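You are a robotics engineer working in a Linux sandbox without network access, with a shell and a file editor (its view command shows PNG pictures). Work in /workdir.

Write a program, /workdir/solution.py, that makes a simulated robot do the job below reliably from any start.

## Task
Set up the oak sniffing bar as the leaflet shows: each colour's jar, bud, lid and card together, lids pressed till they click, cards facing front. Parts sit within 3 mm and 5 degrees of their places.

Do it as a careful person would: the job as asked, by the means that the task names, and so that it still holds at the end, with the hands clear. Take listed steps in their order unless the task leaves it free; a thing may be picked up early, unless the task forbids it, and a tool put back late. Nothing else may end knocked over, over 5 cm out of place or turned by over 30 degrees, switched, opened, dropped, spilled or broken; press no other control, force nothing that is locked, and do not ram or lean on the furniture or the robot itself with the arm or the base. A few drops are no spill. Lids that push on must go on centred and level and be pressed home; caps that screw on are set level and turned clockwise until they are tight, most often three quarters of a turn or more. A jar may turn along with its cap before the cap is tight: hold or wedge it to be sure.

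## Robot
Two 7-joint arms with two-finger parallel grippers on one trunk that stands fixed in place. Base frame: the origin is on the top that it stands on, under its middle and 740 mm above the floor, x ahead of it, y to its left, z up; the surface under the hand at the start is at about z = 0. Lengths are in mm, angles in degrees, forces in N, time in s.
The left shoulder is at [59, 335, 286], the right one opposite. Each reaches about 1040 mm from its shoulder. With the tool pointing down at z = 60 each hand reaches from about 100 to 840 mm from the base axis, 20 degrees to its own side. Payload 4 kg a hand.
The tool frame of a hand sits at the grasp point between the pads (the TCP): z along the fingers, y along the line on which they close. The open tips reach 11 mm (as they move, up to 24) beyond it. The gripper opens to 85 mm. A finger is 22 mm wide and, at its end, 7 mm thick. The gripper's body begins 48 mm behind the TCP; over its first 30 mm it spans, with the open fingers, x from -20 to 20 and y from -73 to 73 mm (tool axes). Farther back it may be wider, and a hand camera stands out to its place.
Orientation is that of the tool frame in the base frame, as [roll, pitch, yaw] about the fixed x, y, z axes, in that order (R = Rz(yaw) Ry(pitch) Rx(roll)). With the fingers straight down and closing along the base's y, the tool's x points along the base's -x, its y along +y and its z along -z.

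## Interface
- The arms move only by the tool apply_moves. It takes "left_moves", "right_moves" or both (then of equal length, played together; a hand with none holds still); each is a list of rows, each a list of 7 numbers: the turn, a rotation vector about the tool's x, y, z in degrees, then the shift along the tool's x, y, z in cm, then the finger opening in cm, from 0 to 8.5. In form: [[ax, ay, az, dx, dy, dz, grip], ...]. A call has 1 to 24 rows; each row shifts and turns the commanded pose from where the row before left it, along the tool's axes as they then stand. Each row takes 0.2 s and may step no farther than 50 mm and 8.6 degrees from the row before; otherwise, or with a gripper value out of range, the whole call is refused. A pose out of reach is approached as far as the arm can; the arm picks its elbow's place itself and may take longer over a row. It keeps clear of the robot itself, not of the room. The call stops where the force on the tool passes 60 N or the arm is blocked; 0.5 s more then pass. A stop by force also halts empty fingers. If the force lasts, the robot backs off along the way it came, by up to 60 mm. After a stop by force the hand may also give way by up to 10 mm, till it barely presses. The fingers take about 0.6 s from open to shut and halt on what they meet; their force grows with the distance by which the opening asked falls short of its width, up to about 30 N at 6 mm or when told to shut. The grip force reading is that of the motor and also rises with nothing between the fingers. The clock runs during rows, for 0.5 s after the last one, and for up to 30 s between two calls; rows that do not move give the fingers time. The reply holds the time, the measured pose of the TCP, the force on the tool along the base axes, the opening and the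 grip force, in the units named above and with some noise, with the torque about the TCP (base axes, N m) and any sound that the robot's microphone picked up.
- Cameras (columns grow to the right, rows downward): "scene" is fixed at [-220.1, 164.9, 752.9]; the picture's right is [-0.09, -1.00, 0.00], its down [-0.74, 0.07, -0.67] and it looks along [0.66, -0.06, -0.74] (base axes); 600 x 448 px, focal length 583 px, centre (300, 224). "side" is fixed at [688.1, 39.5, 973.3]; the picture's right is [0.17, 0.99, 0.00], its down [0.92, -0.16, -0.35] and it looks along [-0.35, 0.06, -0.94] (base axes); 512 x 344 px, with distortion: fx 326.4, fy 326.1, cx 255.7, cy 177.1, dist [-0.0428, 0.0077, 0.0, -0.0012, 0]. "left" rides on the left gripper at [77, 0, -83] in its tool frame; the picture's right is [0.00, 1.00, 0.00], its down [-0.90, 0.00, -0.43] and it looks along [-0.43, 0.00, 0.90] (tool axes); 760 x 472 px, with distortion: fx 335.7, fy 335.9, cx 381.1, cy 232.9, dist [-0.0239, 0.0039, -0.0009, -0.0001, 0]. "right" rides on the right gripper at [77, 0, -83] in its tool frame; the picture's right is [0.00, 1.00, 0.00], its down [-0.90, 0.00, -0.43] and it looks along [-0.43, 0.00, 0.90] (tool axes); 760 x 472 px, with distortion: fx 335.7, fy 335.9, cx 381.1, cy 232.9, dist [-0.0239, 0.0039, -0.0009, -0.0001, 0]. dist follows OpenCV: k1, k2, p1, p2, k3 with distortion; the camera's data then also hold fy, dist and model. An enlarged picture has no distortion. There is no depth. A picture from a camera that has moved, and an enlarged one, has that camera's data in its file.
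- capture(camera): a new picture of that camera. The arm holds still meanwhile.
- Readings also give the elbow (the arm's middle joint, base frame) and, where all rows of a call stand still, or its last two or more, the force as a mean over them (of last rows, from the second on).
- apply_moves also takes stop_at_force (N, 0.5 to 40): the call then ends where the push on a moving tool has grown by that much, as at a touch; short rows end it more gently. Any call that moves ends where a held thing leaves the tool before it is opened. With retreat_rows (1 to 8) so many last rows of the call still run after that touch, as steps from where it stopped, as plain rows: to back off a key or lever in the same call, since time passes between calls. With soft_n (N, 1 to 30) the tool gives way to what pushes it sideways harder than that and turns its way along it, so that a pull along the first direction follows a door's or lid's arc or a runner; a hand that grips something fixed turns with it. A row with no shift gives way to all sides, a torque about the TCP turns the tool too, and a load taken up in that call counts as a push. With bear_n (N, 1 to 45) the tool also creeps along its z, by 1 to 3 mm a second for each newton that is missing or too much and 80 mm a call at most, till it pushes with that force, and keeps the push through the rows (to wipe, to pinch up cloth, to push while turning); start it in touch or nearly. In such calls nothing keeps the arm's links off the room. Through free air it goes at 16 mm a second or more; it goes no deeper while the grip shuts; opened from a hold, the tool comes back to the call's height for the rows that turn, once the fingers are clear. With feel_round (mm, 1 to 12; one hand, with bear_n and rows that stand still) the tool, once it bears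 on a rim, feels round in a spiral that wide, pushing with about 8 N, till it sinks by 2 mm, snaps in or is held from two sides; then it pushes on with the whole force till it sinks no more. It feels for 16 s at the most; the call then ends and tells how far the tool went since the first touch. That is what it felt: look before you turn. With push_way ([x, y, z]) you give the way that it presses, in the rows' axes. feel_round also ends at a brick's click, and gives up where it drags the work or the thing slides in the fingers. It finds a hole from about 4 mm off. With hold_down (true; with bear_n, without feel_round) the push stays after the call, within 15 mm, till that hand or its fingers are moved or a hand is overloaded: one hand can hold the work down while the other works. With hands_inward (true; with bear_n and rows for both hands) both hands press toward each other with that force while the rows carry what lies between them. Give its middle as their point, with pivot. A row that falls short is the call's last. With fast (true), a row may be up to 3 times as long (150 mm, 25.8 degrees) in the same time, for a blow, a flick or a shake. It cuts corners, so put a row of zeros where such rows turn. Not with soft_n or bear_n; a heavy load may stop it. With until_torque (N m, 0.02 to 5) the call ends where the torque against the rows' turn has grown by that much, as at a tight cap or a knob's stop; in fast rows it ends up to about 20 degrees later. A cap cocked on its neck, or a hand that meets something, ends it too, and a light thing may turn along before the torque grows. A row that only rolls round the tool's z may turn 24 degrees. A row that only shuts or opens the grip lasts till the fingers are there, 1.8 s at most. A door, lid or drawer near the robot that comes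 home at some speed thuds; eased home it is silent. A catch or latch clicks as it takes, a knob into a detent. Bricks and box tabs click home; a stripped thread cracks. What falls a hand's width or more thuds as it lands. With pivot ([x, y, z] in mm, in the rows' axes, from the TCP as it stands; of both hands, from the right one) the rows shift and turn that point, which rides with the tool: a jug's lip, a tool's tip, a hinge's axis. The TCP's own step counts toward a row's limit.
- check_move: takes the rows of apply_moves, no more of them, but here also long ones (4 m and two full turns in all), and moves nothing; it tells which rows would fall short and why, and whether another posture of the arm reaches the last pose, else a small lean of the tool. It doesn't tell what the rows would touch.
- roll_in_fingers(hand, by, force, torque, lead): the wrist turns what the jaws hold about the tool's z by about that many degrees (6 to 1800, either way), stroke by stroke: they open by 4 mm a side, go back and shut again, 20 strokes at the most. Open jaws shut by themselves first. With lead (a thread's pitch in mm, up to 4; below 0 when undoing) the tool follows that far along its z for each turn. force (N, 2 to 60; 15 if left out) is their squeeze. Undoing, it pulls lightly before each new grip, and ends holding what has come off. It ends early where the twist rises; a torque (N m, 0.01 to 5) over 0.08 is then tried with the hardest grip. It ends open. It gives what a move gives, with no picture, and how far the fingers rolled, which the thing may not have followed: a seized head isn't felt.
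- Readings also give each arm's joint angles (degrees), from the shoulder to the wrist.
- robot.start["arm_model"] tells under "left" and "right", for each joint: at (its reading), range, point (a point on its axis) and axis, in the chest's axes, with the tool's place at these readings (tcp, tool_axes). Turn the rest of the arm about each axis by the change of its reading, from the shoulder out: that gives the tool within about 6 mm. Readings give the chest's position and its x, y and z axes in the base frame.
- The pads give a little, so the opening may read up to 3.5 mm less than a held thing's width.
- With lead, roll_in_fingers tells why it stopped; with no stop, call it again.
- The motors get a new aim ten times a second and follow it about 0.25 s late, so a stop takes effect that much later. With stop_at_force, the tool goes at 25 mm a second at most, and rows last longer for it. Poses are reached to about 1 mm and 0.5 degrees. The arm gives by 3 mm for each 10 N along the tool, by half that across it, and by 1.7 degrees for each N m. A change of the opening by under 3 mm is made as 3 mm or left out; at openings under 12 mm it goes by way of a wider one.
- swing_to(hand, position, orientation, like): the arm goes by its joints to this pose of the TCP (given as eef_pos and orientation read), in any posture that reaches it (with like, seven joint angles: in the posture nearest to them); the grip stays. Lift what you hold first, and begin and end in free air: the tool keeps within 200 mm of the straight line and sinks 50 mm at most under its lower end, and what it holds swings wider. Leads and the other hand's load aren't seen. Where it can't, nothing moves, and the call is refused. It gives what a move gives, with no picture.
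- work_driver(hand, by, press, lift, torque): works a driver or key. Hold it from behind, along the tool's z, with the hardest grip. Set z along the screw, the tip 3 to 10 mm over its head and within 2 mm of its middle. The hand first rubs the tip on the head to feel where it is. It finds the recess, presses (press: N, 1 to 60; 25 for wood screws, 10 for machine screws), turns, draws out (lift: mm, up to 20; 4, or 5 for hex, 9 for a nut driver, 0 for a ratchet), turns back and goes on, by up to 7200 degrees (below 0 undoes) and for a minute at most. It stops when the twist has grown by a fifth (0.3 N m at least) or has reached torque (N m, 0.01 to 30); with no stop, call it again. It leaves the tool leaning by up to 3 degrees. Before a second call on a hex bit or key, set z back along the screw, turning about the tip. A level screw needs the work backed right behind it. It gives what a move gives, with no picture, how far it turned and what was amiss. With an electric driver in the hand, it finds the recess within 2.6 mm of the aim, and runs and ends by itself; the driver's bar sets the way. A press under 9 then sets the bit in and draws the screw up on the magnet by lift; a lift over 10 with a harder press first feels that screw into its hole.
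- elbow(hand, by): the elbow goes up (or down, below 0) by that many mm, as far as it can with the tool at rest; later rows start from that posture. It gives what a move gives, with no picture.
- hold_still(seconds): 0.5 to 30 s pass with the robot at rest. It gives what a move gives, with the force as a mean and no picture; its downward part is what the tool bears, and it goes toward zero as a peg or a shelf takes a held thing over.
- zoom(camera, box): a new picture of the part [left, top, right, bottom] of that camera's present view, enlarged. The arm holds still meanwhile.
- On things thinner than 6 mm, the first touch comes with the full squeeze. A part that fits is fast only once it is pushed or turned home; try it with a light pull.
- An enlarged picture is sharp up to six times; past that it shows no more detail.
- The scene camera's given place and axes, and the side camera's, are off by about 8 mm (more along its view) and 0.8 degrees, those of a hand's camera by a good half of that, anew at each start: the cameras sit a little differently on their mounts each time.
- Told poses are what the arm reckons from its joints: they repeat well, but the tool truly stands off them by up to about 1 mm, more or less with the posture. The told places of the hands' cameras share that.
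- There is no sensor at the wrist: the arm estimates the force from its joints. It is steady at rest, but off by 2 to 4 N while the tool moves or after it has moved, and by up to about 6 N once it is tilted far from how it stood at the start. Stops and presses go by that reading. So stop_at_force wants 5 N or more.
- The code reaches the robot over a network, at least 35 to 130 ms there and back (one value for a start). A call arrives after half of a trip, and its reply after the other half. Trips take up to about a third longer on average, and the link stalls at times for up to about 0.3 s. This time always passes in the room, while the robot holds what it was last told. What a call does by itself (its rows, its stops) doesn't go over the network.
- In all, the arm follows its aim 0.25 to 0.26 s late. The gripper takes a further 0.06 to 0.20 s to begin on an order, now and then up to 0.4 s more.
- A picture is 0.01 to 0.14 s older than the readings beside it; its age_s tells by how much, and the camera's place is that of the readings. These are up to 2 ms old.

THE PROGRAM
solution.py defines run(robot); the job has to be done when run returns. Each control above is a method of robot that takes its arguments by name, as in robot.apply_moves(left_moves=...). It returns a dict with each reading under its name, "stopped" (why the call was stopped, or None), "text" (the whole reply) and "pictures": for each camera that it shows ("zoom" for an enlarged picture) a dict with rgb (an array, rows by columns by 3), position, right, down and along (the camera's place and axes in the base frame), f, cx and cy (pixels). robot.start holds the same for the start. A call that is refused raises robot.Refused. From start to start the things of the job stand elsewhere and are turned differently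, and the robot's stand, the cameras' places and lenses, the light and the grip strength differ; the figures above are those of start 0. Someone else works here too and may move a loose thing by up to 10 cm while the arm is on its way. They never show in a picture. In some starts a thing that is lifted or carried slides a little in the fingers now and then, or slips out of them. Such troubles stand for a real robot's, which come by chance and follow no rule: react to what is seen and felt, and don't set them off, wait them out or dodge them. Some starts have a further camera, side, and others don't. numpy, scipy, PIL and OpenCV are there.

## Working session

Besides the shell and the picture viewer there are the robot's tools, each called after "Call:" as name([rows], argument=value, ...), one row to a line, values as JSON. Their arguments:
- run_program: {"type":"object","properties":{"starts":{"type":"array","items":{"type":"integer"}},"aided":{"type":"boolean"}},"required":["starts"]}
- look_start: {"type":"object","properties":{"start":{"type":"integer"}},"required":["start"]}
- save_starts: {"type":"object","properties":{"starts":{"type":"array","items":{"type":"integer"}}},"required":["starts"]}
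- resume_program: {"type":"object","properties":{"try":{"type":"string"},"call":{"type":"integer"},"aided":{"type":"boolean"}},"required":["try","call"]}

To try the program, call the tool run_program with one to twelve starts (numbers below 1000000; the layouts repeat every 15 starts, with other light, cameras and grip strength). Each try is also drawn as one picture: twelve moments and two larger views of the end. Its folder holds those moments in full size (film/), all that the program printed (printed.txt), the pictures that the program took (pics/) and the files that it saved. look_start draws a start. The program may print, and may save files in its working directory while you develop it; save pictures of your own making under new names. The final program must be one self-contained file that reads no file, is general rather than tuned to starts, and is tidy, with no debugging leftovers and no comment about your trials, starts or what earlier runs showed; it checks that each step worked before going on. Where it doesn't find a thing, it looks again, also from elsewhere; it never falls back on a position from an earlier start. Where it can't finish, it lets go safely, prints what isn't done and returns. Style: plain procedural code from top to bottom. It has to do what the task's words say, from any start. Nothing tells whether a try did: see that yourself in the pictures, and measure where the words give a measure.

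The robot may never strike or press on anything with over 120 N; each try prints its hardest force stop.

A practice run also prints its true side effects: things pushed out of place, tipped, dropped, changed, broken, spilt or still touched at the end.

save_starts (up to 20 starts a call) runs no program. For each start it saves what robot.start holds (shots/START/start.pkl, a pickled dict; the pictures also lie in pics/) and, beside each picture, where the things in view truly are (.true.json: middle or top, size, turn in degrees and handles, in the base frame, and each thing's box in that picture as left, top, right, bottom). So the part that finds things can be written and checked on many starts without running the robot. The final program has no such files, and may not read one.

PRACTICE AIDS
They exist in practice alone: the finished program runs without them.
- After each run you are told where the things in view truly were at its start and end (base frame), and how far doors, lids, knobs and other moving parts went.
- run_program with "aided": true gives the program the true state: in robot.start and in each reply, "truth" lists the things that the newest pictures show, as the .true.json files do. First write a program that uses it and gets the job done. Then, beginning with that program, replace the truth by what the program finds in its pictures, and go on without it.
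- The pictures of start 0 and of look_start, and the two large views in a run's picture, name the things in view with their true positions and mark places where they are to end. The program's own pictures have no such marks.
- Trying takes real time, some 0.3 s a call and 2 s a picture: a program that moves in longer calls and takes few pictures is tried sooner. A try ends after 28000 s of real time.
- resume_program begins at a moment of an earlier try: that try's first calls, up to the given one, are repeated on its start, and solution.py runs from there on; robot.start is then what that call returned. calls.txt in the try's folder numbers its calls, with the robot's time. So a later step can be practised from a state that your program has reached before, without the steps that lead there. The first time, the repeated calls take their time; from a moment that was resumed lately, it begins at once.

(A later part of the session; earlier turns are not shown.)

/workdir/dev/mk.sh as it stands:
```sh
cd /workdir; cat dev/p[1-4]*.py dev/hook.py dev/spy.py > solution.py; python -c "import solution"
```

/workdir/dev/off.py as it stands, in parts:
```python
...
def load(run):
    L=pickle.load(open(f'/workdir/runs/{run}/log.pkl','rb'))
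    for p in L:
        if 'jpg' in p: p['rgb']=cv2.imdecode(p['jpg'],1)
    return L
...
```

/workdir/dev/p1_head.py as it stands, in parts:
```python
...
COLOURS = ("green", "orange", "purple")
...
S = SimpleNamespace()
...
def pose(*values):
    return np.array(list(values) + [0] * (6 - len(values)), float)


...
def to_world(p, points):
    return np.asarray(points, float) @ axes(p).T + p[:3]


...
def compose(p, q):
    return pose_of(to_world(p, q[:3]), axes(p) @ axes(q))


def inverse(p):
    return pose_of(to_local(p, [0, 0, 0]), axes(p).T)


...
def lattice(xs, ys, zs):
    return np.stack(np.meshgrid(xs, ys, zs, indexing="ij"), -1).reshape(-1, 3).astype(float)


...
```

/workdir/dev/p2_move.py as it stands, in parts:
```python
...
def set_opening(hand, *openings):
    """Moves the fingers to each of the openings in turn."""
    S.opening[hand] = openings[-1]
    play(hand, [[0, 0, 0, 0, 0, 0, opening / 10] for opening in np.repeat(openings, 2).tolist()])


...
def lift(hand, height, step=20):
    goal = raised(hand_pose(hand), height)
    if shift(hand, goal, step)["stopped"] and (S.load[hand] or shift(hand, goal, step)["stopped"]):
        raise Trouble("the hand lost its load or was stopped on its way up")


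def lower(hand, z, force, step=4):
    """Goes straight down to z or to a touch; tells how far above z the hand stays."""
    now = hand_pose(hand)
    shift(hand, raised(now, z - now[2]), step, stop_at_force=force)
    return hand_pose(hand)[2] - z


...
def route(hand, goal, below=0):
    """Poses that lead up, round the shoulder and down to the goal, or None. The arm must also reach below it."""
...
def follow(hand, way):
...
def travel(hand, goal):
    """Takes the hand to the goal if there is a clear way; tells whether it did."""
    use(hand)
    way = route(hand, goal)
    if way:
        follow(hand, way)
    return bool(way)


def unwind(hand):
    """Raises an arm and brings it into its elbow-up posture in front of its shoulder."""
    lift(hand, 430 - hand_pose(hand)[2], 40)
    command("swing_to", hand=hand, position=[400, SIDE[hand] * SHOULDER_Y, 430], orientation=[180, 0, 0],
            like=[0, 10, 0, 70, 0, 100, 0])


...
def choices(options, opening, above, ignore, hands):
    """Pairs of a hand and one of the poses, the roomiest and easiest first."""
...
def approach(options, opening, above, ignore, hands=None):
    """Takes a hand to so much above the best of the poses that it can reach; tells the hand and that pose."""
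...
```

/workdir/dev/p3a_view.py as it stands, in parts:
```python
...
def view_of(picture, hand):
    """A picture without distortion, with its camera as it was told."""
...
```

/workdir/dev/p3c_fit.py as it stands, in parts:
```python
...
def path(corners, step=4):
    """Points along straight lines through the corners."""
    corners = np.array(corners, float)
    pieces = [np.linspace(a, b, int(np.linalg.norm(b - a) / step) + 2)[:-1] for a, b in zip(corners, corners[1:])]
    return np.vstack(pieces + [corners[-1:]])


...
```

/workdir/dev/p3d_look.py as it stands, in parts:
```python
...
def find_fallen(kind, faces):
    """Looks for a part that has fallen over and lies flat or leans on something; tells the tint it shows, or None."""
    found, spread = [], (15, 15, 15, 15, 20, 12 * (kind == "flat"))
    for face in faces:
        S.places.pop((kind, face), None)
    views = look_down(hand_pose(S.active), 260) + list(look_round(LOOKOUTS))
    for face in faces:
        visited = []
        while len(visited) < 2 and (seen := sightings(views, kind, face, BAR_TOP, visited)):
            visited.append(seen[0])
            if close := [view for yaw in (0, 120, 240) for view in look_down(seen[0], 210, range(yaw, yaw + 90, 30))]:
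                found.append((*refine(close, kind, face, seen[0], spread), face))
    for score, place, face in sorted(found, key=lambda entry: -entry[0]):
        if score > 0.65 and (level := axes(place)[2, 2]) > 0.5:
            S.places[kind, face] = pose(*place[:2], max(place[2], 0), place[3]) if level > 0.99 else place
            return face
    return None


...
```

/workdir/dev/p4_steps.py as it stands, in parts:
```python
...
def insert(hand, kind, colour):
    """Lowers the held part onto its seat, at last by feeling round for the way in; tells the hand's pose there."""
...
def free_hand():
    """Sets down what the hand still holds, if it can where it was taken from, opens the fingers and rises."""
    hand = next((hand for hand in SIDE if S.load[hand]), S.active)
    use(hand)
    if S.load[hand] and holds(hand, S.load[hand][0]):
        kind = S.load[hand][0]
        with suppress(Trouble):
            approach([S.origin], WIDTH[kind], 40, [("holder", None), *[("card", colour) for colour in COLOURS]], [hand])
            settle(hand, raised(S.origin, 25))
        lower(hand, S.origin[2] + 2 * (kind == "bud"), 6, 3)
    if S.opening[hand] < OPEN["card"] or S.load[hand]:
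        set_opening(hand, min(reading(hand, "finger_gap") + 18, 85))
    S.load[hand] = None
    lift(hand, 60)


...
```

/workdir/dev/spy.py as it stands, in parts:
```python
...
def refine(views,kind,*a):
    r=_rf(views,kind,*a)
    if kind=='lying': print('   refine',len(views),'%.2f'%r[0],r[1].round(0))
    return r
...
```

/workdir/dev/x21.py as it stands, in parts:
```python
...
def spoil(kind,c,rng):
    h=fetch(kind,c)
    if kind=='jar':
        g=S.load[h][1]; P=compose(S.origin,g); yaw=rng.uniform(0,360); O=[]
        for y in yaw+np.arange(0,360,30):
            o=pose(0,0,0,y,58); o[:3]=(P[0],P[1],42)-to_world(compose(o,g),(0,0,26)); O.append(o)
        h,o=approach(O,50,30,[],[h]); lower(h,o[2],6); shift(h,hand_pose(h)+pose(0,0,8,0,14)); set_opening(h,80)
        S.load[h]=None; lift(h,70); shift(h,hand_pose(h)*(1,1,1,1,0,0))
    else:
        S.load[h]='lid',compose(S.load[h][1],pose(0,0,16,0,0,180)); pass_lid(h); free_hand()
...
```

```bash
cd /workdir; cp dev/sol_113.py solution.py; cat dev/judge.py; python3 dev/judge.py dev/e112.txt; python3 dev/judge.py dev/e113.txt; cat runs/113_start148/printed.txt; for s in 7 12; do echo == $s; cat runs/115_start$s/printed.txt; done
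```

```text
import sys,numpy as np
# line: start bar(x y yaw) then per colour: jar(x y) bud(x y yaw) card(x y yaw); lids share the jar's x, y
for line in open(sys.argv[1]):
    v=list(map(float,line.split())); s=int(v[0]); bx,by,a=v[1:4]; c,n=np.cos(np.radians(a)),np.sin(np.radians(a)); out=[]; worst=[0,0]
    for i in range(3):
        w=v[4+8*i:12+8*i]; t=''
        for k,x,y,yaw,y0 in(('j',w[0],w[1],a,-8),('b',*w[2:5],-8),('c',*w[5:8],42)):
            dx,dy=c*(x-bx)+n*(y-by)-(i-1)*96,-n*(x-bx)+c*(y-by)-y0; d=np.hypot(dx,dy); r=(yaw-a+90)%180-90 if k=='b' else (yaw-a+180)%360-180
            worst=[max(worst[0],d),max(worst[1],abs(r))]; t+=' %s%.1f'%(k,d)+('/%d'%r if k!='j' else '')+('!' if d>2.6 or abs(r)>4 else '')
        out.append(t)
    print(s,'|'.join(out),' worst %.1f mm %d deg'%tuple(worst))
126  j0.6 b0.6/0 c0.7/0| j0.9 b0.9/2 c1.3/0| j0.5 b1.4/-1 c1.2/0  worst 1.4 mm 2 deg
127  j1.0 b1.3/-1 c1.6/0| j1.2 b1.2/-1 c1.5/0| j0.5 b1.5/-2 c1.0/0  worst 1.6 mm 2 deg
128  j0.6 b2.5/0 c0.8/0| j0.4 b0.6/0 c1.8/0| j1.2 b1.6/-1 c1.6/0  worst 2.5 mm 1 deg
129  j1.3 b1.0/-1 c0.6/0| j0.4 b1.1/0 c1.2/0| j1.0 b1.0/0 c2.3/0  worst 2.3 mm 1 deg
130  j0.7 b0.7/1 c0.9/0| j1.4 b1.1/0 c1.1/0| j0.9 b1.1/1 c1.8/0  worst 1.8 mm 1 deg
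131  j1.6 b0.7/0 c2.0/0| j1.1 b1.8/0 c0.7/-1| j0.7 b1.3/-1 c0.2/0  worst 2.0 mm 1 deg
132  j1.1 b1.2/0 c1.9/0| j0.6 b0.6/0 c2.0/0| j0.9 b1.3/0 c1.6/0  worst 2.0 mm 0 deg
133  j1.6 b2.2/1 c2.3/0| j0.6 b1.5/1 c1.1/0| j0.4 b1.7/0 c1.1/-1  worst 2.3 mm 1 deg
134  j0.9 b0.2/-1 c1.6/0| j0.9 b2.3/1 c1.2/0| j0.2 b1.4/-1 c0.6/0  worst 2.3 mm 1 deg
135  j1.3 b0.3/-1 c2.2/0| j0.6 b0.4/0 c1.6/0| j0.6 b0.6/0 c1.1/0  worst 2.2 mm 1 deg
136  j1.0 b1.6/1 c0.7/1| j1.8 b1.8/0 c2.2/0| j2.0 b1.5/-1 c2.4/0  worst 2.4 mm 1 deg
137  j1.0 b1.0/-1 c1.7/-1| j1.3 b1.5/0 c1.1/-1| j0.7 b0.6/1 c1.4/0  worst 1.7 mm 1 deg
138  j1.9 b2.8/3! c0.5/0| j0.9 b1.7/1 c1.4/0| j2.1 b1.2/1 c3.3/0!  worst 3.3 mm 3 deg
139  j0.9 b1.4/0 c0.2/0| j1.1 b2.0/0 c1.5/0| j0.8 b0.6/-2 c2.0/0  worst 2.0 mm 2 deg
140  j1.3 b0.3/0 c0.9/0| j0.6 b0.6/-2 c1.3/0| j2.2 b0.1/-1 c1.9/0  worst 2.2 mm 2 deg
141  j1.2 b2.2/0 c0.7/0| j1.1 b1.1/0 c1.3/0| j0.7 b0.7/0 c1.5/0  worst 2.2 mm 0 deg
142  j0.8 b1.0/1 c1.5/0| j1.2 b1.2/0 c1.5/0| j1.1 b1.0/0 c1.4/0  worst 1.5 mm 1 deg
143  j0.8 b1.6/1 c0.8/0| j0.6 b0.6/1 c1.8/0| j0.8 b2.0/0 c1.6/0  worst 2.0 mm 1 deg
144  j0.2 b2.0/-1 c1.9/0| j1.4 b1.7/0 c1.2/0| j1.0 b0.8/1 c1.4/0  worst 2.0 mm 1 deg
145  j0.7 b0.7/1 c0.9/1| j0.2 b2.3/1 c1.1/0| j0.9 b0.7/1 c2.5/0  worst 2.5 mm 1 deg
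146  j0.8 b0.8/-2 c2.0/0| j1.1 b0.8/-1 c1.5/0| j1.4 b1.3/1 c1.2/-1  worst 2.0 mm 2 deg
147  j1.1 b1.7/-1 c1.9/0| j0.8 b0.9/0 c1.7/0| j0.9 b1.3/-1 c1.7/0  worst 1.9 mm 1 deg
149  j1.1 b1.6/-1 c0.6/0| j0.1 b1.0/2 c0.6/0| j0.2 b1.4/-1 c1.1/0  worst 1.6 mm 2 deg
Trouble with the green jar: stopped in row 9 (right hand): the held thing left the tool; the commanded pose is now the measured one
Trouble with the green jar: it is not where it was
Trouble with the green jar: it is not where it was
Trouble with the green jar: it is not where it was
Trouble with the green jar: it is not where it was
Trouble with the green jar: it is not where it was
Trouble with the green jar: it is not where it was
Trouble with the green jar: it is not where it was
Trouble with the green jar: it is not where it was
Trouble with the green jar: it is not where it was
Trouble with the green jar: it is not where it was
Trouble with the green jar: it is not where it was
Trouble with the orange bud: it slips out of the fingers
Trouble with the green card: the hand lost its load or was stopped on its way up
Not done: the green jar is not set in
Not done: the green bud is not set in
Not done: the green lid is not set in
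== 7
== jar orange 78
  MOVED 85 orange sniffing jar by 64 z26 t0
   refine 3 0.64 [406. 316.  11.  -7.  -1.   0.]
   refine 3 0.61 [390.  50.   3.   6.   4.   0.]
  fallen 140 None  ([404.0, 321.0, 26.0], -74.0, 0)
   -> True 0,1,0 y-14 t0
== jar purple 173
   refine 3 0.87 [298. 245.   2.  64.  -3.   0.]
   refine 3 0.45 [422. -44.   5.  45. -11.   0.]
  fallen 229 purple [298. 245.   2.  64.   0.   0.] ([288.0, 230.0, 25.0], -26.0, 90)
   refine 1 0.97 [296. 243.   2.  64.   0.   0.]
   refine 1 0.50 [297. 245.   2.  64.   0.   0.]
  unwind 245 pass_jar right
  take_over 247 253 left jar False
  unwind 258 pass_jar right
  take_over 260 269 left jar True
  MOVED 272 purple sniffing jar by 329 z97 t0
  MOVED 275 purple sniffing jar by 37 z60 t0
  MOVED 279 purple sniffing jar by 19 z41 t0
   -> True -0,-1,0 y-54 t0
== lid orange 279
  unwind 292 pass_lid left
  take_over 294 307 right lid True
   at 307
  unwind 335 pass_lid right
Trouble with the orange lid: the arm fell short of its goal
   at 348
  unwind 414 pass_lid left
  unwind 429 take_over right
  take_over 416 433 right lid True
   -> True 0,1,0 y41 t0
== lid purple 473
  unwind 493 hold_out left
  unwind 501 pass_lid right
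  take_over 503 514 left lid True
   at 514
  unwind 575 pass_lid left
  unwind 592 take_over right
  take_over 577 596 right lid True
   -> True 1,-1,0 y88 t0

623 915.5
== 12
== jar orange 83
   refine 3 0.73 [149.  76.  -0.  64.  -4.   0.]
   refine 3 0.60 [ 344. -154.  -10.   53.  -10.    0.]
  fallen 141 orange [149.  76.   0.  64.   0.   0.] ([144.0, 76.0, 26.0], 82.0, 0)
   refine 1 0.58 [151.  75.   0.  65.   0.   0.]
   refine 1 0.38 [148.  74.   0.  62.   0.   0.]
  unwind 165 pass_jar right
  take_over 167 178 left jar False
  unwind 185 pass_jar right
  take_over 187 194 left jar False
Trouble with the orange jar: the other hand does not get hold of its mouth
   at 194
  MOVED 209 orange sniffing jar by 5 z26 t0
   refine 3 0.74 [149.  72.  -1.  59.   4.   0.]
   refine 3 0.63 [ 346. -157.  -15.   55.   -8.    0.]
  fallen 246 orange [149.  72.   0.  59.   0.   0.] ([149.0, 74.0, 26.0], 81.0, 0)
   refine 1 0.64 [147.  66.   0.  59.   0.   0.]
   refine 1 0.62 [147.  64.   0.  61.   0.   0.]
  unwind 260 pass_jar left
  take_over 262 268 right jar False
  unwind 273 pass_jar left
  take_over 275 286 right jar False
Trouble with the orange jar: the other hand does not get hold of its mouth
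   at 286
   refine 3 0.74 [155.  72.   0.  71.  -3.   0.]
   refine 3 0.60 [ 343. -154.   -9.   53.  -10.    0.]
  fallen 337 orange [155.  72.   0.  71.   0.   0.] ([151.0, 72.0, 26.0], 81.0, 0)
   refine 1 0.58 [154.  73.   0.  70.   0.   0.]
   refine 1 0.41 [148.  72.   0.  61.   0.   0.]
  unwind 356 pass_jar right
  take_over 358 366 left jar False
  unwind 375 pass_jar right
  take_over 377 385 left jar False
Trouble with the orange jar: the other hand does not get hold of its mouth
   at 385
   refine 3 0.77 [149.  72.  -2.  59.   4.   0.]
   refine 3 0.63 [ 343. -156.   -9.   52.   -8.    0.]
  fallen 434 orange [149.  72.   0.  59.   0.   0.] ([149.0, 73.0, 26.0], 81.0, 0)
   refine 1 0.63 [147.  66.   0.  58.   0.   0.]
   refine 1 0.60 [148.  64.   0.  61.   0.   0.]
  unwind 449 pass_jar left
  take_over 451 462 right jar False
  unwind 470 pass_jar left
  take_over 472 480 right jar False
Trouble with the orange jar: the other hand does not get hold of its mouth
   at 480
  MOVED 495 orange sniffing jar by 4 z26 t0
   refine 3 0.74 [154.  72.  -1.  60.  -1.   0.]
   refine 3 0.60 [ 343. -155.  -10.   52.   -9.    0.]
  fallen 532 orange [154.  72.   0.  60.   0.   0.] ([153.0, 72.0, 26.0], 80.0, 0)
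   refine 1 0.60 [156.  75.   0.  58.   0.   0.]
   refine 1 0.41 [152.  72.   0.  59.   0.   0.]
  unwind 546 pass_jar right
  take_over 548 555 left jar False
  unwind 560 pass_jar right
  take_over 562 570 left jar False
Trouble with the orange jar: the other hand does not get hold of its mouth
   at 570
   -> False -277,37,-15 y-64 t0
== jar purple 579
  MOVED 601 green sniffing jar by 4 z26 t0
   refine 3 0.70 [120. -52.   1. 141.  -0.   0.]
   refine 3 0.46 [ 417. -214.    2.   55.    7.    0.]
  fallen 639 purple [120. -52.   1. 141.   0.   0.] ([118.0, -54.0, 26.0], -68.0, 0)
Trouble with the purple jar: no hand finds a clear way there
   at 639
   refine 3 0.64 [122. -50.   8. 126.   1.   0.]
   refine 3 0.43 [ 417. -214.    2.   55.    8.    0.]
  fallen 679 None  ([118.0, -54.0, 26.0], -68.0, 0)
Trouble with the purple jar: the arm fell short of its goal
   at 695
   refine 3 0.66 [121. -48.   6. 123.  -8.   0.]
   refine 3 0.45 [ 417. -214.    2.   56.    8.    0.]
  fallen 738 purple [121. -48.   6. 123.  -8.   0.] ([118.0, -54.0, 26.0], -68.0, 0)
Trouble with the purple jar: no hand finds a clear way there
   at 738
   refine 3 0.69 [119. -51.   2. 122.  -4.   0.]
   refine 3 0.44 [ 417. -214.    1.   56.    6.    0.]
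  fallen 779 purple [119. -51.   2. 122.   0.   0.] ([118.0, -54.0, 26.0], -68.0, 0)
Trouble with the purple jar: no hand finds a clear way there
   at 779
   -> False -328,-86,-15 y-32 t0
== lid orange 780
  unwind 807 pass_lid left
  unwind 821 take_over right
  take_over 809 825 right lid True
   at 825
   -> False -148,87,-47 y89 t142
== lid purple 832
  MOVED 844 orange lens lid by 235 z22 t142
  MOVED 844 leaflet by 17 z133 t0
  unwind 856 pass_lid left
Trouble with the spoil: the arm fell short of its goal
   at 869
   -> False -202,105,-41 y12 t90

876 1575.7
```

```bash
cd /workdir; tail -n 40 dev/t35.py dev/t36.py; cat dev/mkres.py dev/restore.py; ls runs/113_start148 runs/113_start148/pics | head -30; diff <(cat dev/p[1-4]*.py) dev/sol_113.py | head -200
```

```text
==> dev/t35.py <==
import sys,glob,pickle,json; sys.path.insert(0,'/workdir')
from solution import *
from PIL import Image
S.places={}; S.done=set()
def spec(view,place):
    ring=np.log(sample(view.soft,project(view,to_world(place,np.array([circle(r,14.5,240) for r in (21,22,23,24)])))).sum(2)+.05)
    return np.abs(np.fft.rfft(ring,axis=1))/120, ring
def rough(view,place):
    r=spec(view,place)[1]
    return np.abs(r-np.roll(r,5,1)).mean(1).max(), np.abs(np.fft.rfft(r,axis=1))[:,23:26].max()/120
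R=[]
for f in sorted(glob.glob('/workdir/runs/*/log.pkl'))[-110:]:
    try: L=pickle.load(open(f,'rb'))
    except: continue
    for p in L:
        if isinstance(p,dict) and p.get('tag')=='reach_for' and abs(p.get('gap',0)-72)<1 and 'jpg' in p:
            p['rgb']=cv2.imdecode(p['jpg'],1); S.mount={p['cam']:p['mount']}; v=view_of(p,p['cam'])
            C=[(np.hypot(*(q-p['hand'])[:2]),c) for (k,c),q in p['places'].items() if k=='lid']
            c=min(C)[1]; pl=measure(v,'lid',c,p['places']['lid',c],14)
            if pl is None: continue
            s=spec(v,pl)[0]
            if len(R)<3: print(s[:,8:].argmax(1)+8,s[:,8:].max(1).round(2))
            R.append((*rough(v,pl),p['hand'][2],f.split('/')[3],c))
for near in (0,1):
  for k in (0,1):
    Q=sorted([r for r in R if (r[2]<80)==near],key=lambda r:r[k]); print(near,k,len(Q),[(round(float(r[k]),3),r[3],r[4][0]) for r in Q[:4]],np.median([r[k] for r in Q]))
S.mount={'right':pose()}
for f in sorted(glob.glob('/workdir/runs/114_start85/pics/*right.png'))[-3:]:
    p=json.load(open(f[:-3]+'json')); p['rgb']=np.array(Image.open(f).convert('RGB')); v=view_of(p,'right'); pl=measure(v,'lid','purple',pose(242,307),14); print(f,pl is not None and rough(v,pl))

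==> dev/t36.py <==
exec(open('/workdir/dev/t35.py').read().split('R=[]')[0])
L=pickle.load(open('/workdir/runs/111_start85/log.pkl','rb')); S.mount={h:[p['mount'] for p in L if p['cam']==h][-1] for h in SIDE}; print(S.mount)
for f in sorted(glob.glob('/workdir/runs/114_start85/pics/*right.png'))[-3:]:
    p=json.load(open(f[:-3]+'json')); print({k:v for k,v in p.items()}); p['rgb']=np.array(Image.open(f).convert('RGB')); v=view_of(p,'right')
    sh=np.arange(-14,14.1,.75); pl=align(v,'lid','purple',pose(242,307),lattice(sh,sh,[0])); pl,n=fit([v],'lid','purple',pl,(3,3,.3,0,0,0)); print(pl,n,rough(v,pl),rough(v,pose(242,307)),locate(v,'lid','purple',0))
import sys,pickle,numpy as np
run,call=sys.argv[1],int(sys.argv[2]); O=[p for p in pickle.load(open(f'/workdir/runs/{run}/log.pkl','rb')) if p['n']<=call]
M={h:[p['mount'] for p in O if p['cam']==h][-1].tolist() for h in('left','right')}; p=O[-1]
ask=[l for l in open(f'/workdir/runs/{run}/trace.txt') if l.startswith(f'{call} ')][0].split('ask ')[1].split()[0]
print(f'''
def restore(robot):
    S.robot,S.readings,S.clicks,S.bud_grip,S.awkward=robot,robot.start,0,BY_SIDES,[]
    S.load=dict.fromkeys(SIDE); S.checked=set(); S.searches=Counter(); S.portraits={{}}; S.lifted=set(); S.mount={{h:np.array(m) for h,m in {M}.items()}}
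    S.places={{k:np.array(v) for k,v in { {k:v.round(2).tolist() for k,v in p['places'].items()} }.items()}}
    S.done={p['done']}
    S.active={p['cam']!r}; S.opening={{k:round(reading(k,'finger_gap')) for k in SIDE}}; S.opening[S.active]={ask}
'''.replace('np.str_',''))
def restore(robot):
    S.robot,S.readings=robot,robot.start
    S.opening={h:round(reading(h,'finger_gap')) for h in SIDE}; S.load=dict.fromkeys(SIDE); S.places={}; S.done=set()
    S.active=min(SIDE,key=lambda h:abs(hand_pose(h)[1]-50))
    for cam in('scene',S.active): command('capture',camera=cam)
    know()
runs/113_start148:
calls.txt
film
film.png
pics
printed.txt
solution.py

runs/113_start148/pics:
000_left.json
000_left.png
000_right.json
000_right.png
000_scene.json
000_scene.png
000_side.json
000_side.png
011_right.json
011_right.png
016_right.json
016_right.png
023_left.json
023_left.png
029_left.json
029_left.png
033_left.json
033_left.png
038_left.json
038_left.png
041_left.json
18d17
< OTHER = {"left": "right", "right": "left"}
27,31c26,29
< # The kind "lying" is a jar on its side. Its axis lies along x, and its pose is that of its coloured foot.
< WIDTH = {"jar": 50, "bud": 12, "lid": 56, "card": 3, "flat": 70, "lying": 50}
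< HEIGHT = {"jar": 52, "bud": 19, "lid": 16, "card": 115, "flat": 3, "lying": 50}
< TIP_HEIGHT = {"jar": 25, "bud": 3, "lid": 3, "card": 88, "flat": -3, "lying": 14}
< OPEN = {"jar": 68, "bud": 31, "lid": 72, "card": 22, "flat": 82, "lying": 70}
---
> WIDTH = {"jar": 50, "bud": 12, "lid": 56, "card": 3, "flat": 70}
> HEIGHT = {"jar": 52, "bud": 19, "lid": 16, "card": 115, "flat": 3}
> TIP_HEIGHT = {"jar": 25, "bud": 3, "lid": 3, "card": 88, "flat": -3}
> OPEN = {"jar": 68, "bud": 31, "lid": 72, "card": 22, "flat": 82}
53d50
<     "lying": [((0, 0, 25, 0, 0, 0), (42, 25, 25), 0)],
82c79
<           "flat": (5, range(0, 360, 9), 0.3), "lying": (5, range(0, 180, 15), 0.4)}
---
>           "flat": (5, range(0, 360, 9), 0.3)}
88,90d84
< # Where the hands meet to pass a part.
< MEETING = 380, 0, 380
< 
503,506d496
<     if kind == "lying":
<         rims = to_world(pose(0, 0, 25, 0, 90), np.vstack([circle(23.5, z, 12) for z in (-8.5, 8.5)]))
<         return [(rims, colour, 1), (lattice((-22, 22), (-8, 0, 8), [25]), colour, -1),
<                 (lattice((-6, 6), (-29, 29), [25]), colour, -0.7)]
842c832
<     if kind not in SEATS:
---
>     if kind == "flat":
867,873d856
< def shows_holes(view, place):
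<     """Whether a lid at this place has its top up, where a ring of two dozen dark holes is."""
<     rings = np.array([circle(radius, 14.5, 240) for radius in (21, 22, 23, 24)])
<     brightness = np.log(sample(view.soft, project(view, to_world(place, rings))).sum(2) + 0.05)
<     return np.abs(np.fft.rfft(brightness)[:, 23:26]).max() / 120 > 0.05
< 
< 
979,981c962,964
< def find_fallen(kind, faces):
<     """Looks for a part that has fallen over and lies flat or leans on something; tells the tint it shows, or None."""
<     found, spread = [], (15, 15, 15, 15, 20, 12 * (kind == "flat"))
---
> def find_fallen(colour):
>     """Looks for a card that has fallen over and lies flat or leans on something; tells the tint it shows, or None."""
>     faces, found = (colour, "bright"), []
983c966
<         S.places.pop((kind, face), None)
---
>         S.places.pop(("flat", face), None)
987c970
<         while len(visited) < 2 and (seen := sightings(views, kind, face, BAR_TOP, visited)):
---
>         while len(visited) < 2 and (seen := sightings(views, "flat", face, BAR_TOP, visited)):
990c973
<                 found.append((*refine(close, kind, face, seen[0], spread), face))
---
>                 found.append((*refine(close, "flat", face, seen[0], (15, 15, 15, 15, 20, 12)), face))
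993c976
<             S.places[kind, face] = pose(*place[:2], max(place[2], 0), place[3]) if level > 0.99 else place
---
>             S.places["flat", face] = pose(*place[:2], max(place[2], 0), place[3]) if level > 0.99 else place
1053c1036
<         hands = [hand for hand in usable_hands() if kind not in SEATS or polar(hand, seat(*part))[0] > 255]
---
>         hands = [hand for hand in usable_hands() if kind == "flat" or polar(hand, seat(*part))[0] > 255]
1066,1067d1048
<             if kind == "lid" and part in S.lifted and not shows_holes(views[1], S.places[part]):
<                 S.places[part] += pose(0, 0, HEIGHT["lid"], 0, 0, 180)
1153c1134
<     if kind in ("bud", "flat", "lying"):
---
>     if kind in ("bud", "flat"):
1163,1194c1144
< # ---------------------------------------------------------------- righting a part that has fallen
< 
< def hold_out(giver, options):
<     """Holds the load out from one of the hand poses, and readies the other hand; tells the load's pose."""
<     offer = approach(options, WIDTH[S.load[giver][0]], 0, [], [giver])[1]
<     settle(giver, offer)
<     check_hold(giver)
<     S.active = OTHER[giver]
<     unwind(S.active)
<     return compose(offer, S.load[giver][1])
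< 
< 
< def take_over(giver, kind, place, grips, opening):
<     """The other hand takes the part that is held out at this place; tells whether it got hold of it."""
<     taker, before = approach([compose(grip, pose(0, 0, 55)) for grip in grips], opening, 0, [], [OTHER[giver]])
<     settle(taker, before)
<     shift(taker, compose(before, pose(0, 0, -55)), 10, stop_at_force=8)
<     set_opening(taker, 0)
<     if not holds(taker, kind):
<         set_opening(taker, opening)
<         shift(taker, compose(before, pose(0, 0, 80)))
<         return False
<     S.first_grasp = compose(inverse(hand_pose(taker)), place)
<     S.load[giver], S.load[taker] = None, (kind, S.first_grasp)
<     S.origin = compose(pose(*S.origin[:2]), inverse(S.first_grasp))
<     set_opening(giver, 85)
<     shift(giver, compose(hand_pose(giver), pose(0, 0, 70)))
<     park(giver)
<     return True
< 
< 
< def pass_card(giver, colour, face):
---
> def hand_over(giver, colour, face):
1196c1146,1147
<     taker, meeting = OTHER[giver], pose(*MEETING, -90 * SIDE[giver], -45)
---
>     taker = "left" if giver == "right" else "right"
>     meeting = pose(380, 0, 380, 90 * SIDE[taker], -45)
1199c1150,1154
<         hold_out(giver, [compose(compose(meeting, pose(0, 0, 0, turn)), inverse(S.load[giver][1]))])
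---
>         offer = compose(compose(meeting, pose(0, 0, 0, turn)), inverse(S.load[giver][1]))
>         settle(*approach([offer], WIDTH["flat"], 0, [], [giver]))
>         check_hold(giver)
>         S.active = taker
>         unwind(taker)
1204,1228c1159,1179
<             place = fit(views, "flat", colour, printed_side, (3, 3, 3, 3, 6, 2), (14, 8, 4, 3, 2))[0]
<             card = compose(place, pose(-HEIGHT["card"] / 2, 0, 1.5, -90, 0, -90))
<             if take_over(giver, "card", card, grasps("card", card)[:2], 36):
<                 return taker
<     raise Trouble("the other hand does not get hold of its top")
< 
< 
< def pass_jar(giver):
<     """Offers each end of a jar that is held across its foot to the other hand, until that has its mouth."""
<     meeting = pose(*MEETING, -90 * SIDE[giver], -45)
<     jar = compose(meeting, pose(-8, 0, 25, 180, -90))
<     for turn in (0, 180):
<         hold_out(giver, [compose(compose(meeting, pose(0, 0, 0, turn)), inverse(S.load[giver][1]))])
<         if take_over(giver, "jar", jar, grasps("jar", jar)[:1], OPEN["jar"]):
<             return OTHER[giver]
<     raise Trouble("the other hand does not get hold of its mouth")
< 
< 
< def pass_lid(giver):
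<     """Passes a lid that is held upside down to the other hand, face to face with the fingers crossed."""
<     lid = hold_out(giver, [pose(*MEETING, 0, pitch, -90 * SIDE[giver]) for pitch in (45, -45)])
<     across = [grip for grip in grasps("lid", lid)[:24] if abs(axes(grip)[:, 1] @ axes(hand_pose(giver))[:, 1]) < 0.14]
<     if take_over(giver, "lid", lid, across, OPEN["lid"]):
<         return OTHER[giver]
<     raise Trouble("the other hand does not get hold of it")
---
>             break
>     else:
>         raise Trouble("its heading is not seen")
>     place = fit(views, "flat", colour, printed_side, (3, 3, 3, 3, 6, 2), (14, 8, 4, 3, 2))[0]
>     card = compose(place, pose(-HEIGHT["card"] / 2, 0, 1.5, -90, 0, -90))
>     before = approach([compose(grip, pose(0, 0, 55)) for grip in grasps("card", card)[:2]], 36, 0, [], [taker])[1]
>     settle(taker, before)
>     grip = compose(before, pose(0, 0, -55))
>     shift(taker, grip, 10, stop_at_force=8)
>     set_opening(taker, 0)
>     if not holds(taker, "card"):
>         set_opening(taker, 36)
>         shift(taker, before)
>         raise Trouble("the other hand's grip missed")
>     S.first_grasp = compose(inverse(grip), card)
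>     S.load[giver], S.load[taker] = None, ("card", S.first_grasp)
>     S.origin = compose(pose(*S.origin[:2]), inverse(S.first_grasp))
>     set_opening(giver, 85)
>     shift(giver, compose(hand_pose(giver), pose(0, 0, 70)))
>     park(giver)
>     return taker
1427,1432c1378,1379
<         if abs(S.first_grasp[5]) > 90:
<             hand = pass_lid(hand)
<     elif kind == "jar" and (kind, colour) in S.lifted and find_fallen("lying", [colour]):
<         hand = pass_jar(fetch("lying", colour))
<     elif kind == "card" and (kind, colour) in S.lifted and (face := find_fallen("flat", [colour, "bright"])):
<         hand = pass_card(fetch("flat", face), colour, face)
---
>     elif kind == "card" and (kind, colour) in S.lifted and (face := find_fallen(colour)):
>         hand = hand_over(fetch("flat", face), colour, face)
```

```bash
cd /workdir; cat dev/p[1-4]*.py > dev/cur.py; cat > dev/t37.py <<'E'
import sys,glob,pickle,json; sys.path.insert(0,'/workdir/dev')
from cur import *
np.set_printoptions(suppress=True,precision=2,linewidth=200)
S.places={}; S.done=set()
for run in ('115_start7','115_start12'):
    L=pickle.load(open(f'/workdir/runs/{run}/log.pkl','rb'))
    grp=[]
    for p in L:
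        if 'hand' in p and abs(p['hand'][2]-210)<3 and abs(p['gap']-85)<1:
            if grp and np.hypot(*(grp[-1][-1]['hand']-p['hand'])[:2])<4 and len(grp[-1])<3: grp[-1].append(p)
            else: grp.append([p])
    for g in grp:
        if len(g)<2: continue
        V=[]; S.mount={}
        for p in g:
            p['rgb']=cv2.imdecode(p['jpg'],1); S.mount[p['cam']]=p['mount']; V.append(view_of(p,p['cam']))
        h=g[0]['hand']
        d,c=min((np.hypot(*(np.array(g[-1]['truth'][f'{c} sniffing jar']['centre'])-h[:3])[:2]),c) for c in COLOURS)
        if d>45: continue
        t=g[-1]['truth'][f'{c} sniffing jar']
        a=max((refine(V,'lying',c,pose(h[0],h[1],13,y),(15,15,15,15,20,0)) for y in (0,45,90,135)),key=lambda r:r[0])
        b=refine(V,'jar',c,pose(h[0],h[1],13),(15,15,15,0,0,0))
        print(run,g[0]['n'],len(g),c,t['tilt'],'lying %.2f'%a[0],a[1].round(0),'up %.2f'%b[0],b[1][:3].round(0))
E
python3 dev/t37.py
```

```text
115_start7 124 3 orange 0 lying 0.78 [364. 346.  -0. 125.  76.   0.] up 0.96 [405. 315.  -1.]
115_start7 213 3 purple 90 lying 0.87 [297. 245.   2.  64.  -3.   0.] up 0.66 [295. 243.   3.]
115_start12 125 3 orange 0 lying 0.74 [149.  75.   0.  64.  -3.   0.] up 0.88 [140.  71.  -7.]
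115_start12 229 3 orange 0 lying 0.75 [150.  71.  -1.  60.   4.   0.] up 0.93 [152.  73.   5.]
115_start12 321 3 orange 0 lying 0.74 [155.  72.  -1.  71.  -3.   0.] up 0.89 [150.  67.  -5.]
115_start12 417 3 orange 0 lying 0.77 [149.  72.  -3.  59.   3.   0.] up 0.93 [152.  73.   6.]
115_start12 516 3 orange 0 lying 0.74 [154.  71.  -1.  60.  -1.   0.] up 0.89 [152.  66.  -4.]
115_start12 622 3 purple 0 lying 0.70 [120. -52.   1. 141.   0.   0.] up 0.91 [124. -53.   0.]
115_start12 663 3 purple 0 lying 0.63 [121. -50.   8. -54.  -1.   0.] up 0.92 [122. -55.  -3.]
115_start12 721 3 purple 0 lying 0.66 [122. -51.  -1. -66.   3.   0.] up 0.93 [120. -54.   7.]
115_start12 763 3 purple 0 lying 0.68 [119. -51.   3. 122.  -3.   0.] up 0.86 [118. -50.   2.]
```

```bash
cd /workdir; mkdir -p dev/old11; cp dev/p[1-4]*.py dev/old11/; python3 - <<'E'
import re
def sub(f,a,b):
    s=open(f).read(); assert s.count(a)==1,(f,a,s.count(a)); open(f,'w').write(s.replace(a,b))
sub('dev/p3d_look.py','''def find_fallen(kind, faces):
''','''def find_fallen(kind, faces, enough):
''')
sub('dev/p3d_look.py','''                found.append((*refine(close, kind, face, seen[0], spread), face))
''','''                found.append((*refine(close, kind, face, seen[0], spread), face))
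                if kind == "lying":
                    upright = refine(close, "jar", face, seen[0], (15, 15, 15, 0, 0, 0))[0]
                    enough = max(enough, upright)
''')
sub('dev/p3d_look.py','if score > 0.65 and (level','if score > enough and (level')
sub('dev/p4_steps.py','find_fallen("lying", [colour])','find_fallen("lying", [colour], 0.7)')
sub('dev/p4_steps.py','find_fallen("flat", [colour, "bright"])','find_fallen("flat", [colour, "bright"], 0.65)')
sub('dev/p2_move.py','''    way = route(hand, goal)
    if not way:
        unwind(hand)
        way = route(hand, goal)
    if way:
        follow(hand, way)
''','''    with suppress(Trouble):
        if way := route(hand, goal):
            return follow(hand, way)
    unwind(hand)
    if way := route(hand, goal):
        follow(hand, way)
''')
sub('dev/p4_steps.py','''    S.origin = compose(pose(*S.origin[:2]), inverse(S.first_grasp))
''','''    S.origin = free_spot(taker)
''')
sub('dev/p4_steps.py','''def take_over(giver''','''def free_spot(hand):
    """A pose at which the hand could set its load down upright on the bare table."""
    spots = lattice(range(220, 461, 60), range(-240, 241, 60), range(0, 360, 90))
    options = [compose(pose(x, y, 0, yaw), inverse(S.first_grasp)) for x, y, yaw in spots]
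    return next((option for _, option in choices(options, 85, 40, [], [hand])), S.origin)


def take_over(giver''')
s=open('dev/x21.py').read()
a=s.index("        g=S.load"); b=s.index("    else:")
s=s[:a]+'''        g=S.load[h][1]; P=compose(S.origin,g); yaw=rng.uniform(0,360); O=[]
        for y in yaw+np.arange(0,360,20):
            o=pose(0,0,0,y,80); o[:3]=(P[0],P[1],58)-to_world(compose(o,g),(0,0,26)); O.append(o)
        h,o=approach(O,50,30,[],[h]); lower(h,o[2],6); set_opening(h,80)
        S.load[h]=None; lift(h,90); unwind(h)
'''+s[b:]
open('dev/x21.py','w').write(s)
E
grep -n "table" /workdir/start0/*.json /workdir/start0/pics/*.json | head -3; python3 - <<'E'
import glob,json,numpy as np
P=[]
for f in glob.glob('/workdir/shots/*/pics/000_scene.true.json'):
    T=json.load(open(f)); T=T if isinstance(T,list) else T.get('things',T)
    for t in T:
        if 'centre' in t: P.append((t['name'],*t['centre'][:2]))
import collections
for n in sorted({p[0] for p in P}):
    a=np.array([p[1:] for p in P if p[0]==n]); print(n,a.min(0),a.max(0))
E
```

```text
card holder [ 246. -283.] [ 642. -125.]
green bud [ 125. -451.] [543.  28.]
green lens lid [205. 128.] [660. 287.]
green name card [ 247. -282.] [ 643. -126.]
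green sniffing jar [-19. -85.] [426. 439.]
leaflet [ 462. -139.] [695. 225.]
oak jar bar [ 292. -114.] [442.  78.]
orange bud [ 167. -388.] [483. 114.]
orange lens lid [53. 91.] [514. 370.]
orange name card [ 279. -257.] [ 680. -138.]
orange sniffing jar [135.  56.] [540. 293.]
purple bud [ 146. -420.] [513.  71.]
purple lens lid [ 75. 160.] [743. 377.]
purple name card [ 216. -307.] [ 606. -105.]
purple sniffing jar [  37. -127.] [398. 336.]
sample tray [ 146. -420.] [513.  71.]grep: /workdir/start0/*.json: No such file or directory
```

View /workdir/runs/113_start148/film.png

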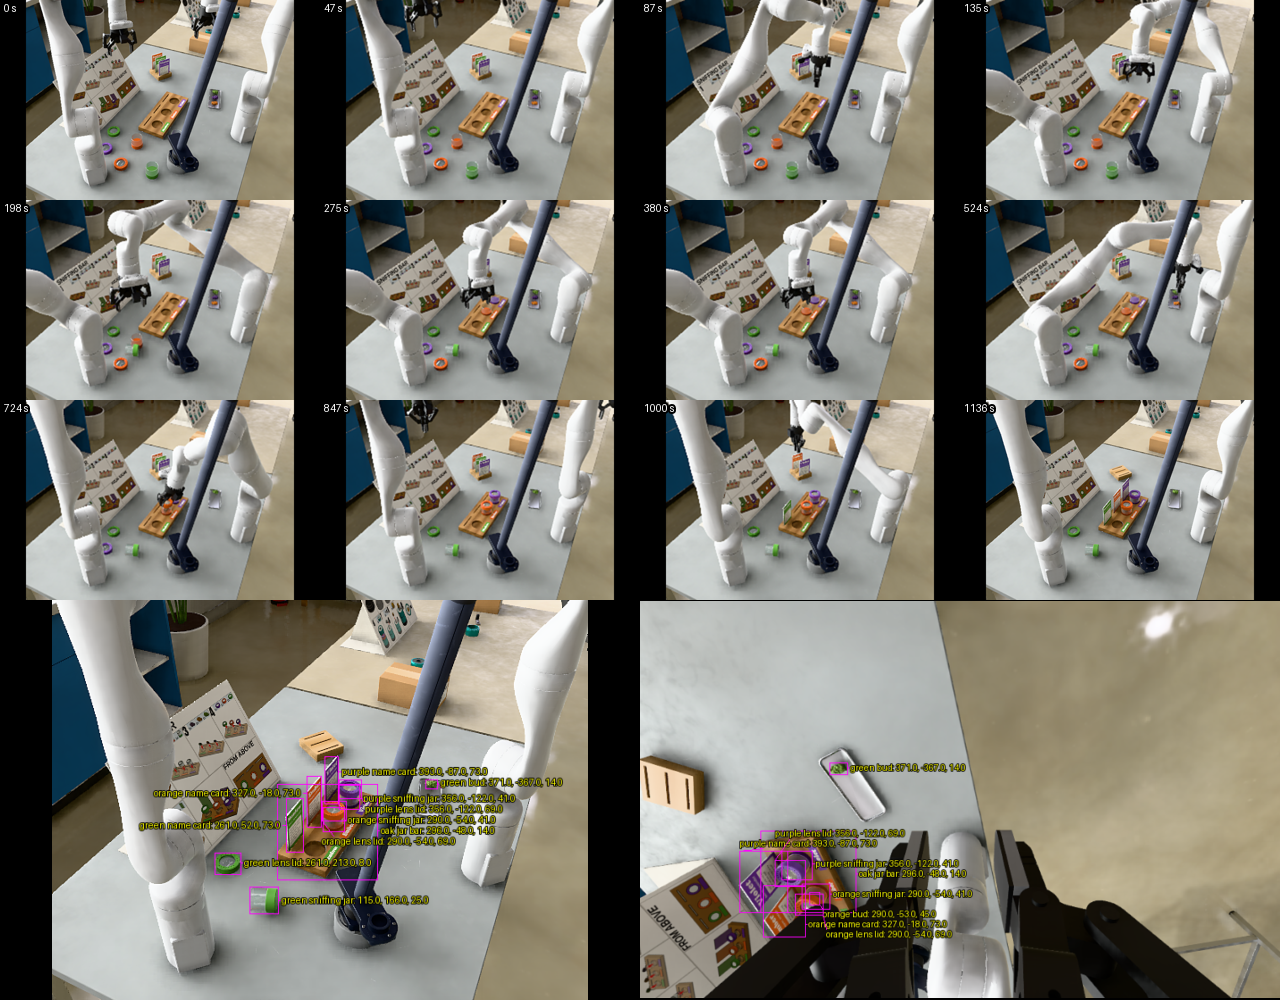

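```bash
cd /workdir; python3 - <<'E'
def sub(f,a,b):
    s=open(f).read(); assert s.count(a)==1,(f,a,s.count(a)); open(f,'w').write(s.replace(a,b))
sub('dev/p4_steps.py','''    """A pose at which the hand could set its load down upright on the bare table."""
    spots = lattice(range(220, 461, 60), range(-240, 241, 60), range(0, 360, 90))
    options = [compose(pose(x, y, 0, yaw), inverse(S.first_grasp)) for x, y, yaw in spots]
''','''    """A pose at which the hand could set its load down upright in front of the bar or behind it."""
    spots = [pose(x, y, 0, yaw) for x, y, yaw in lattice(range(-210, 211, 70), (-130, 130), range(0, 360, 60))]
    options = [compose(compose(S.places["bar", None], place), inverse(S.first_grasp)) for place in spots]
''')
E
sh dev/mk.sh; cat dev/x21.py >> solution.py; python3 -c "import solution"
```

```text
(no output)
```

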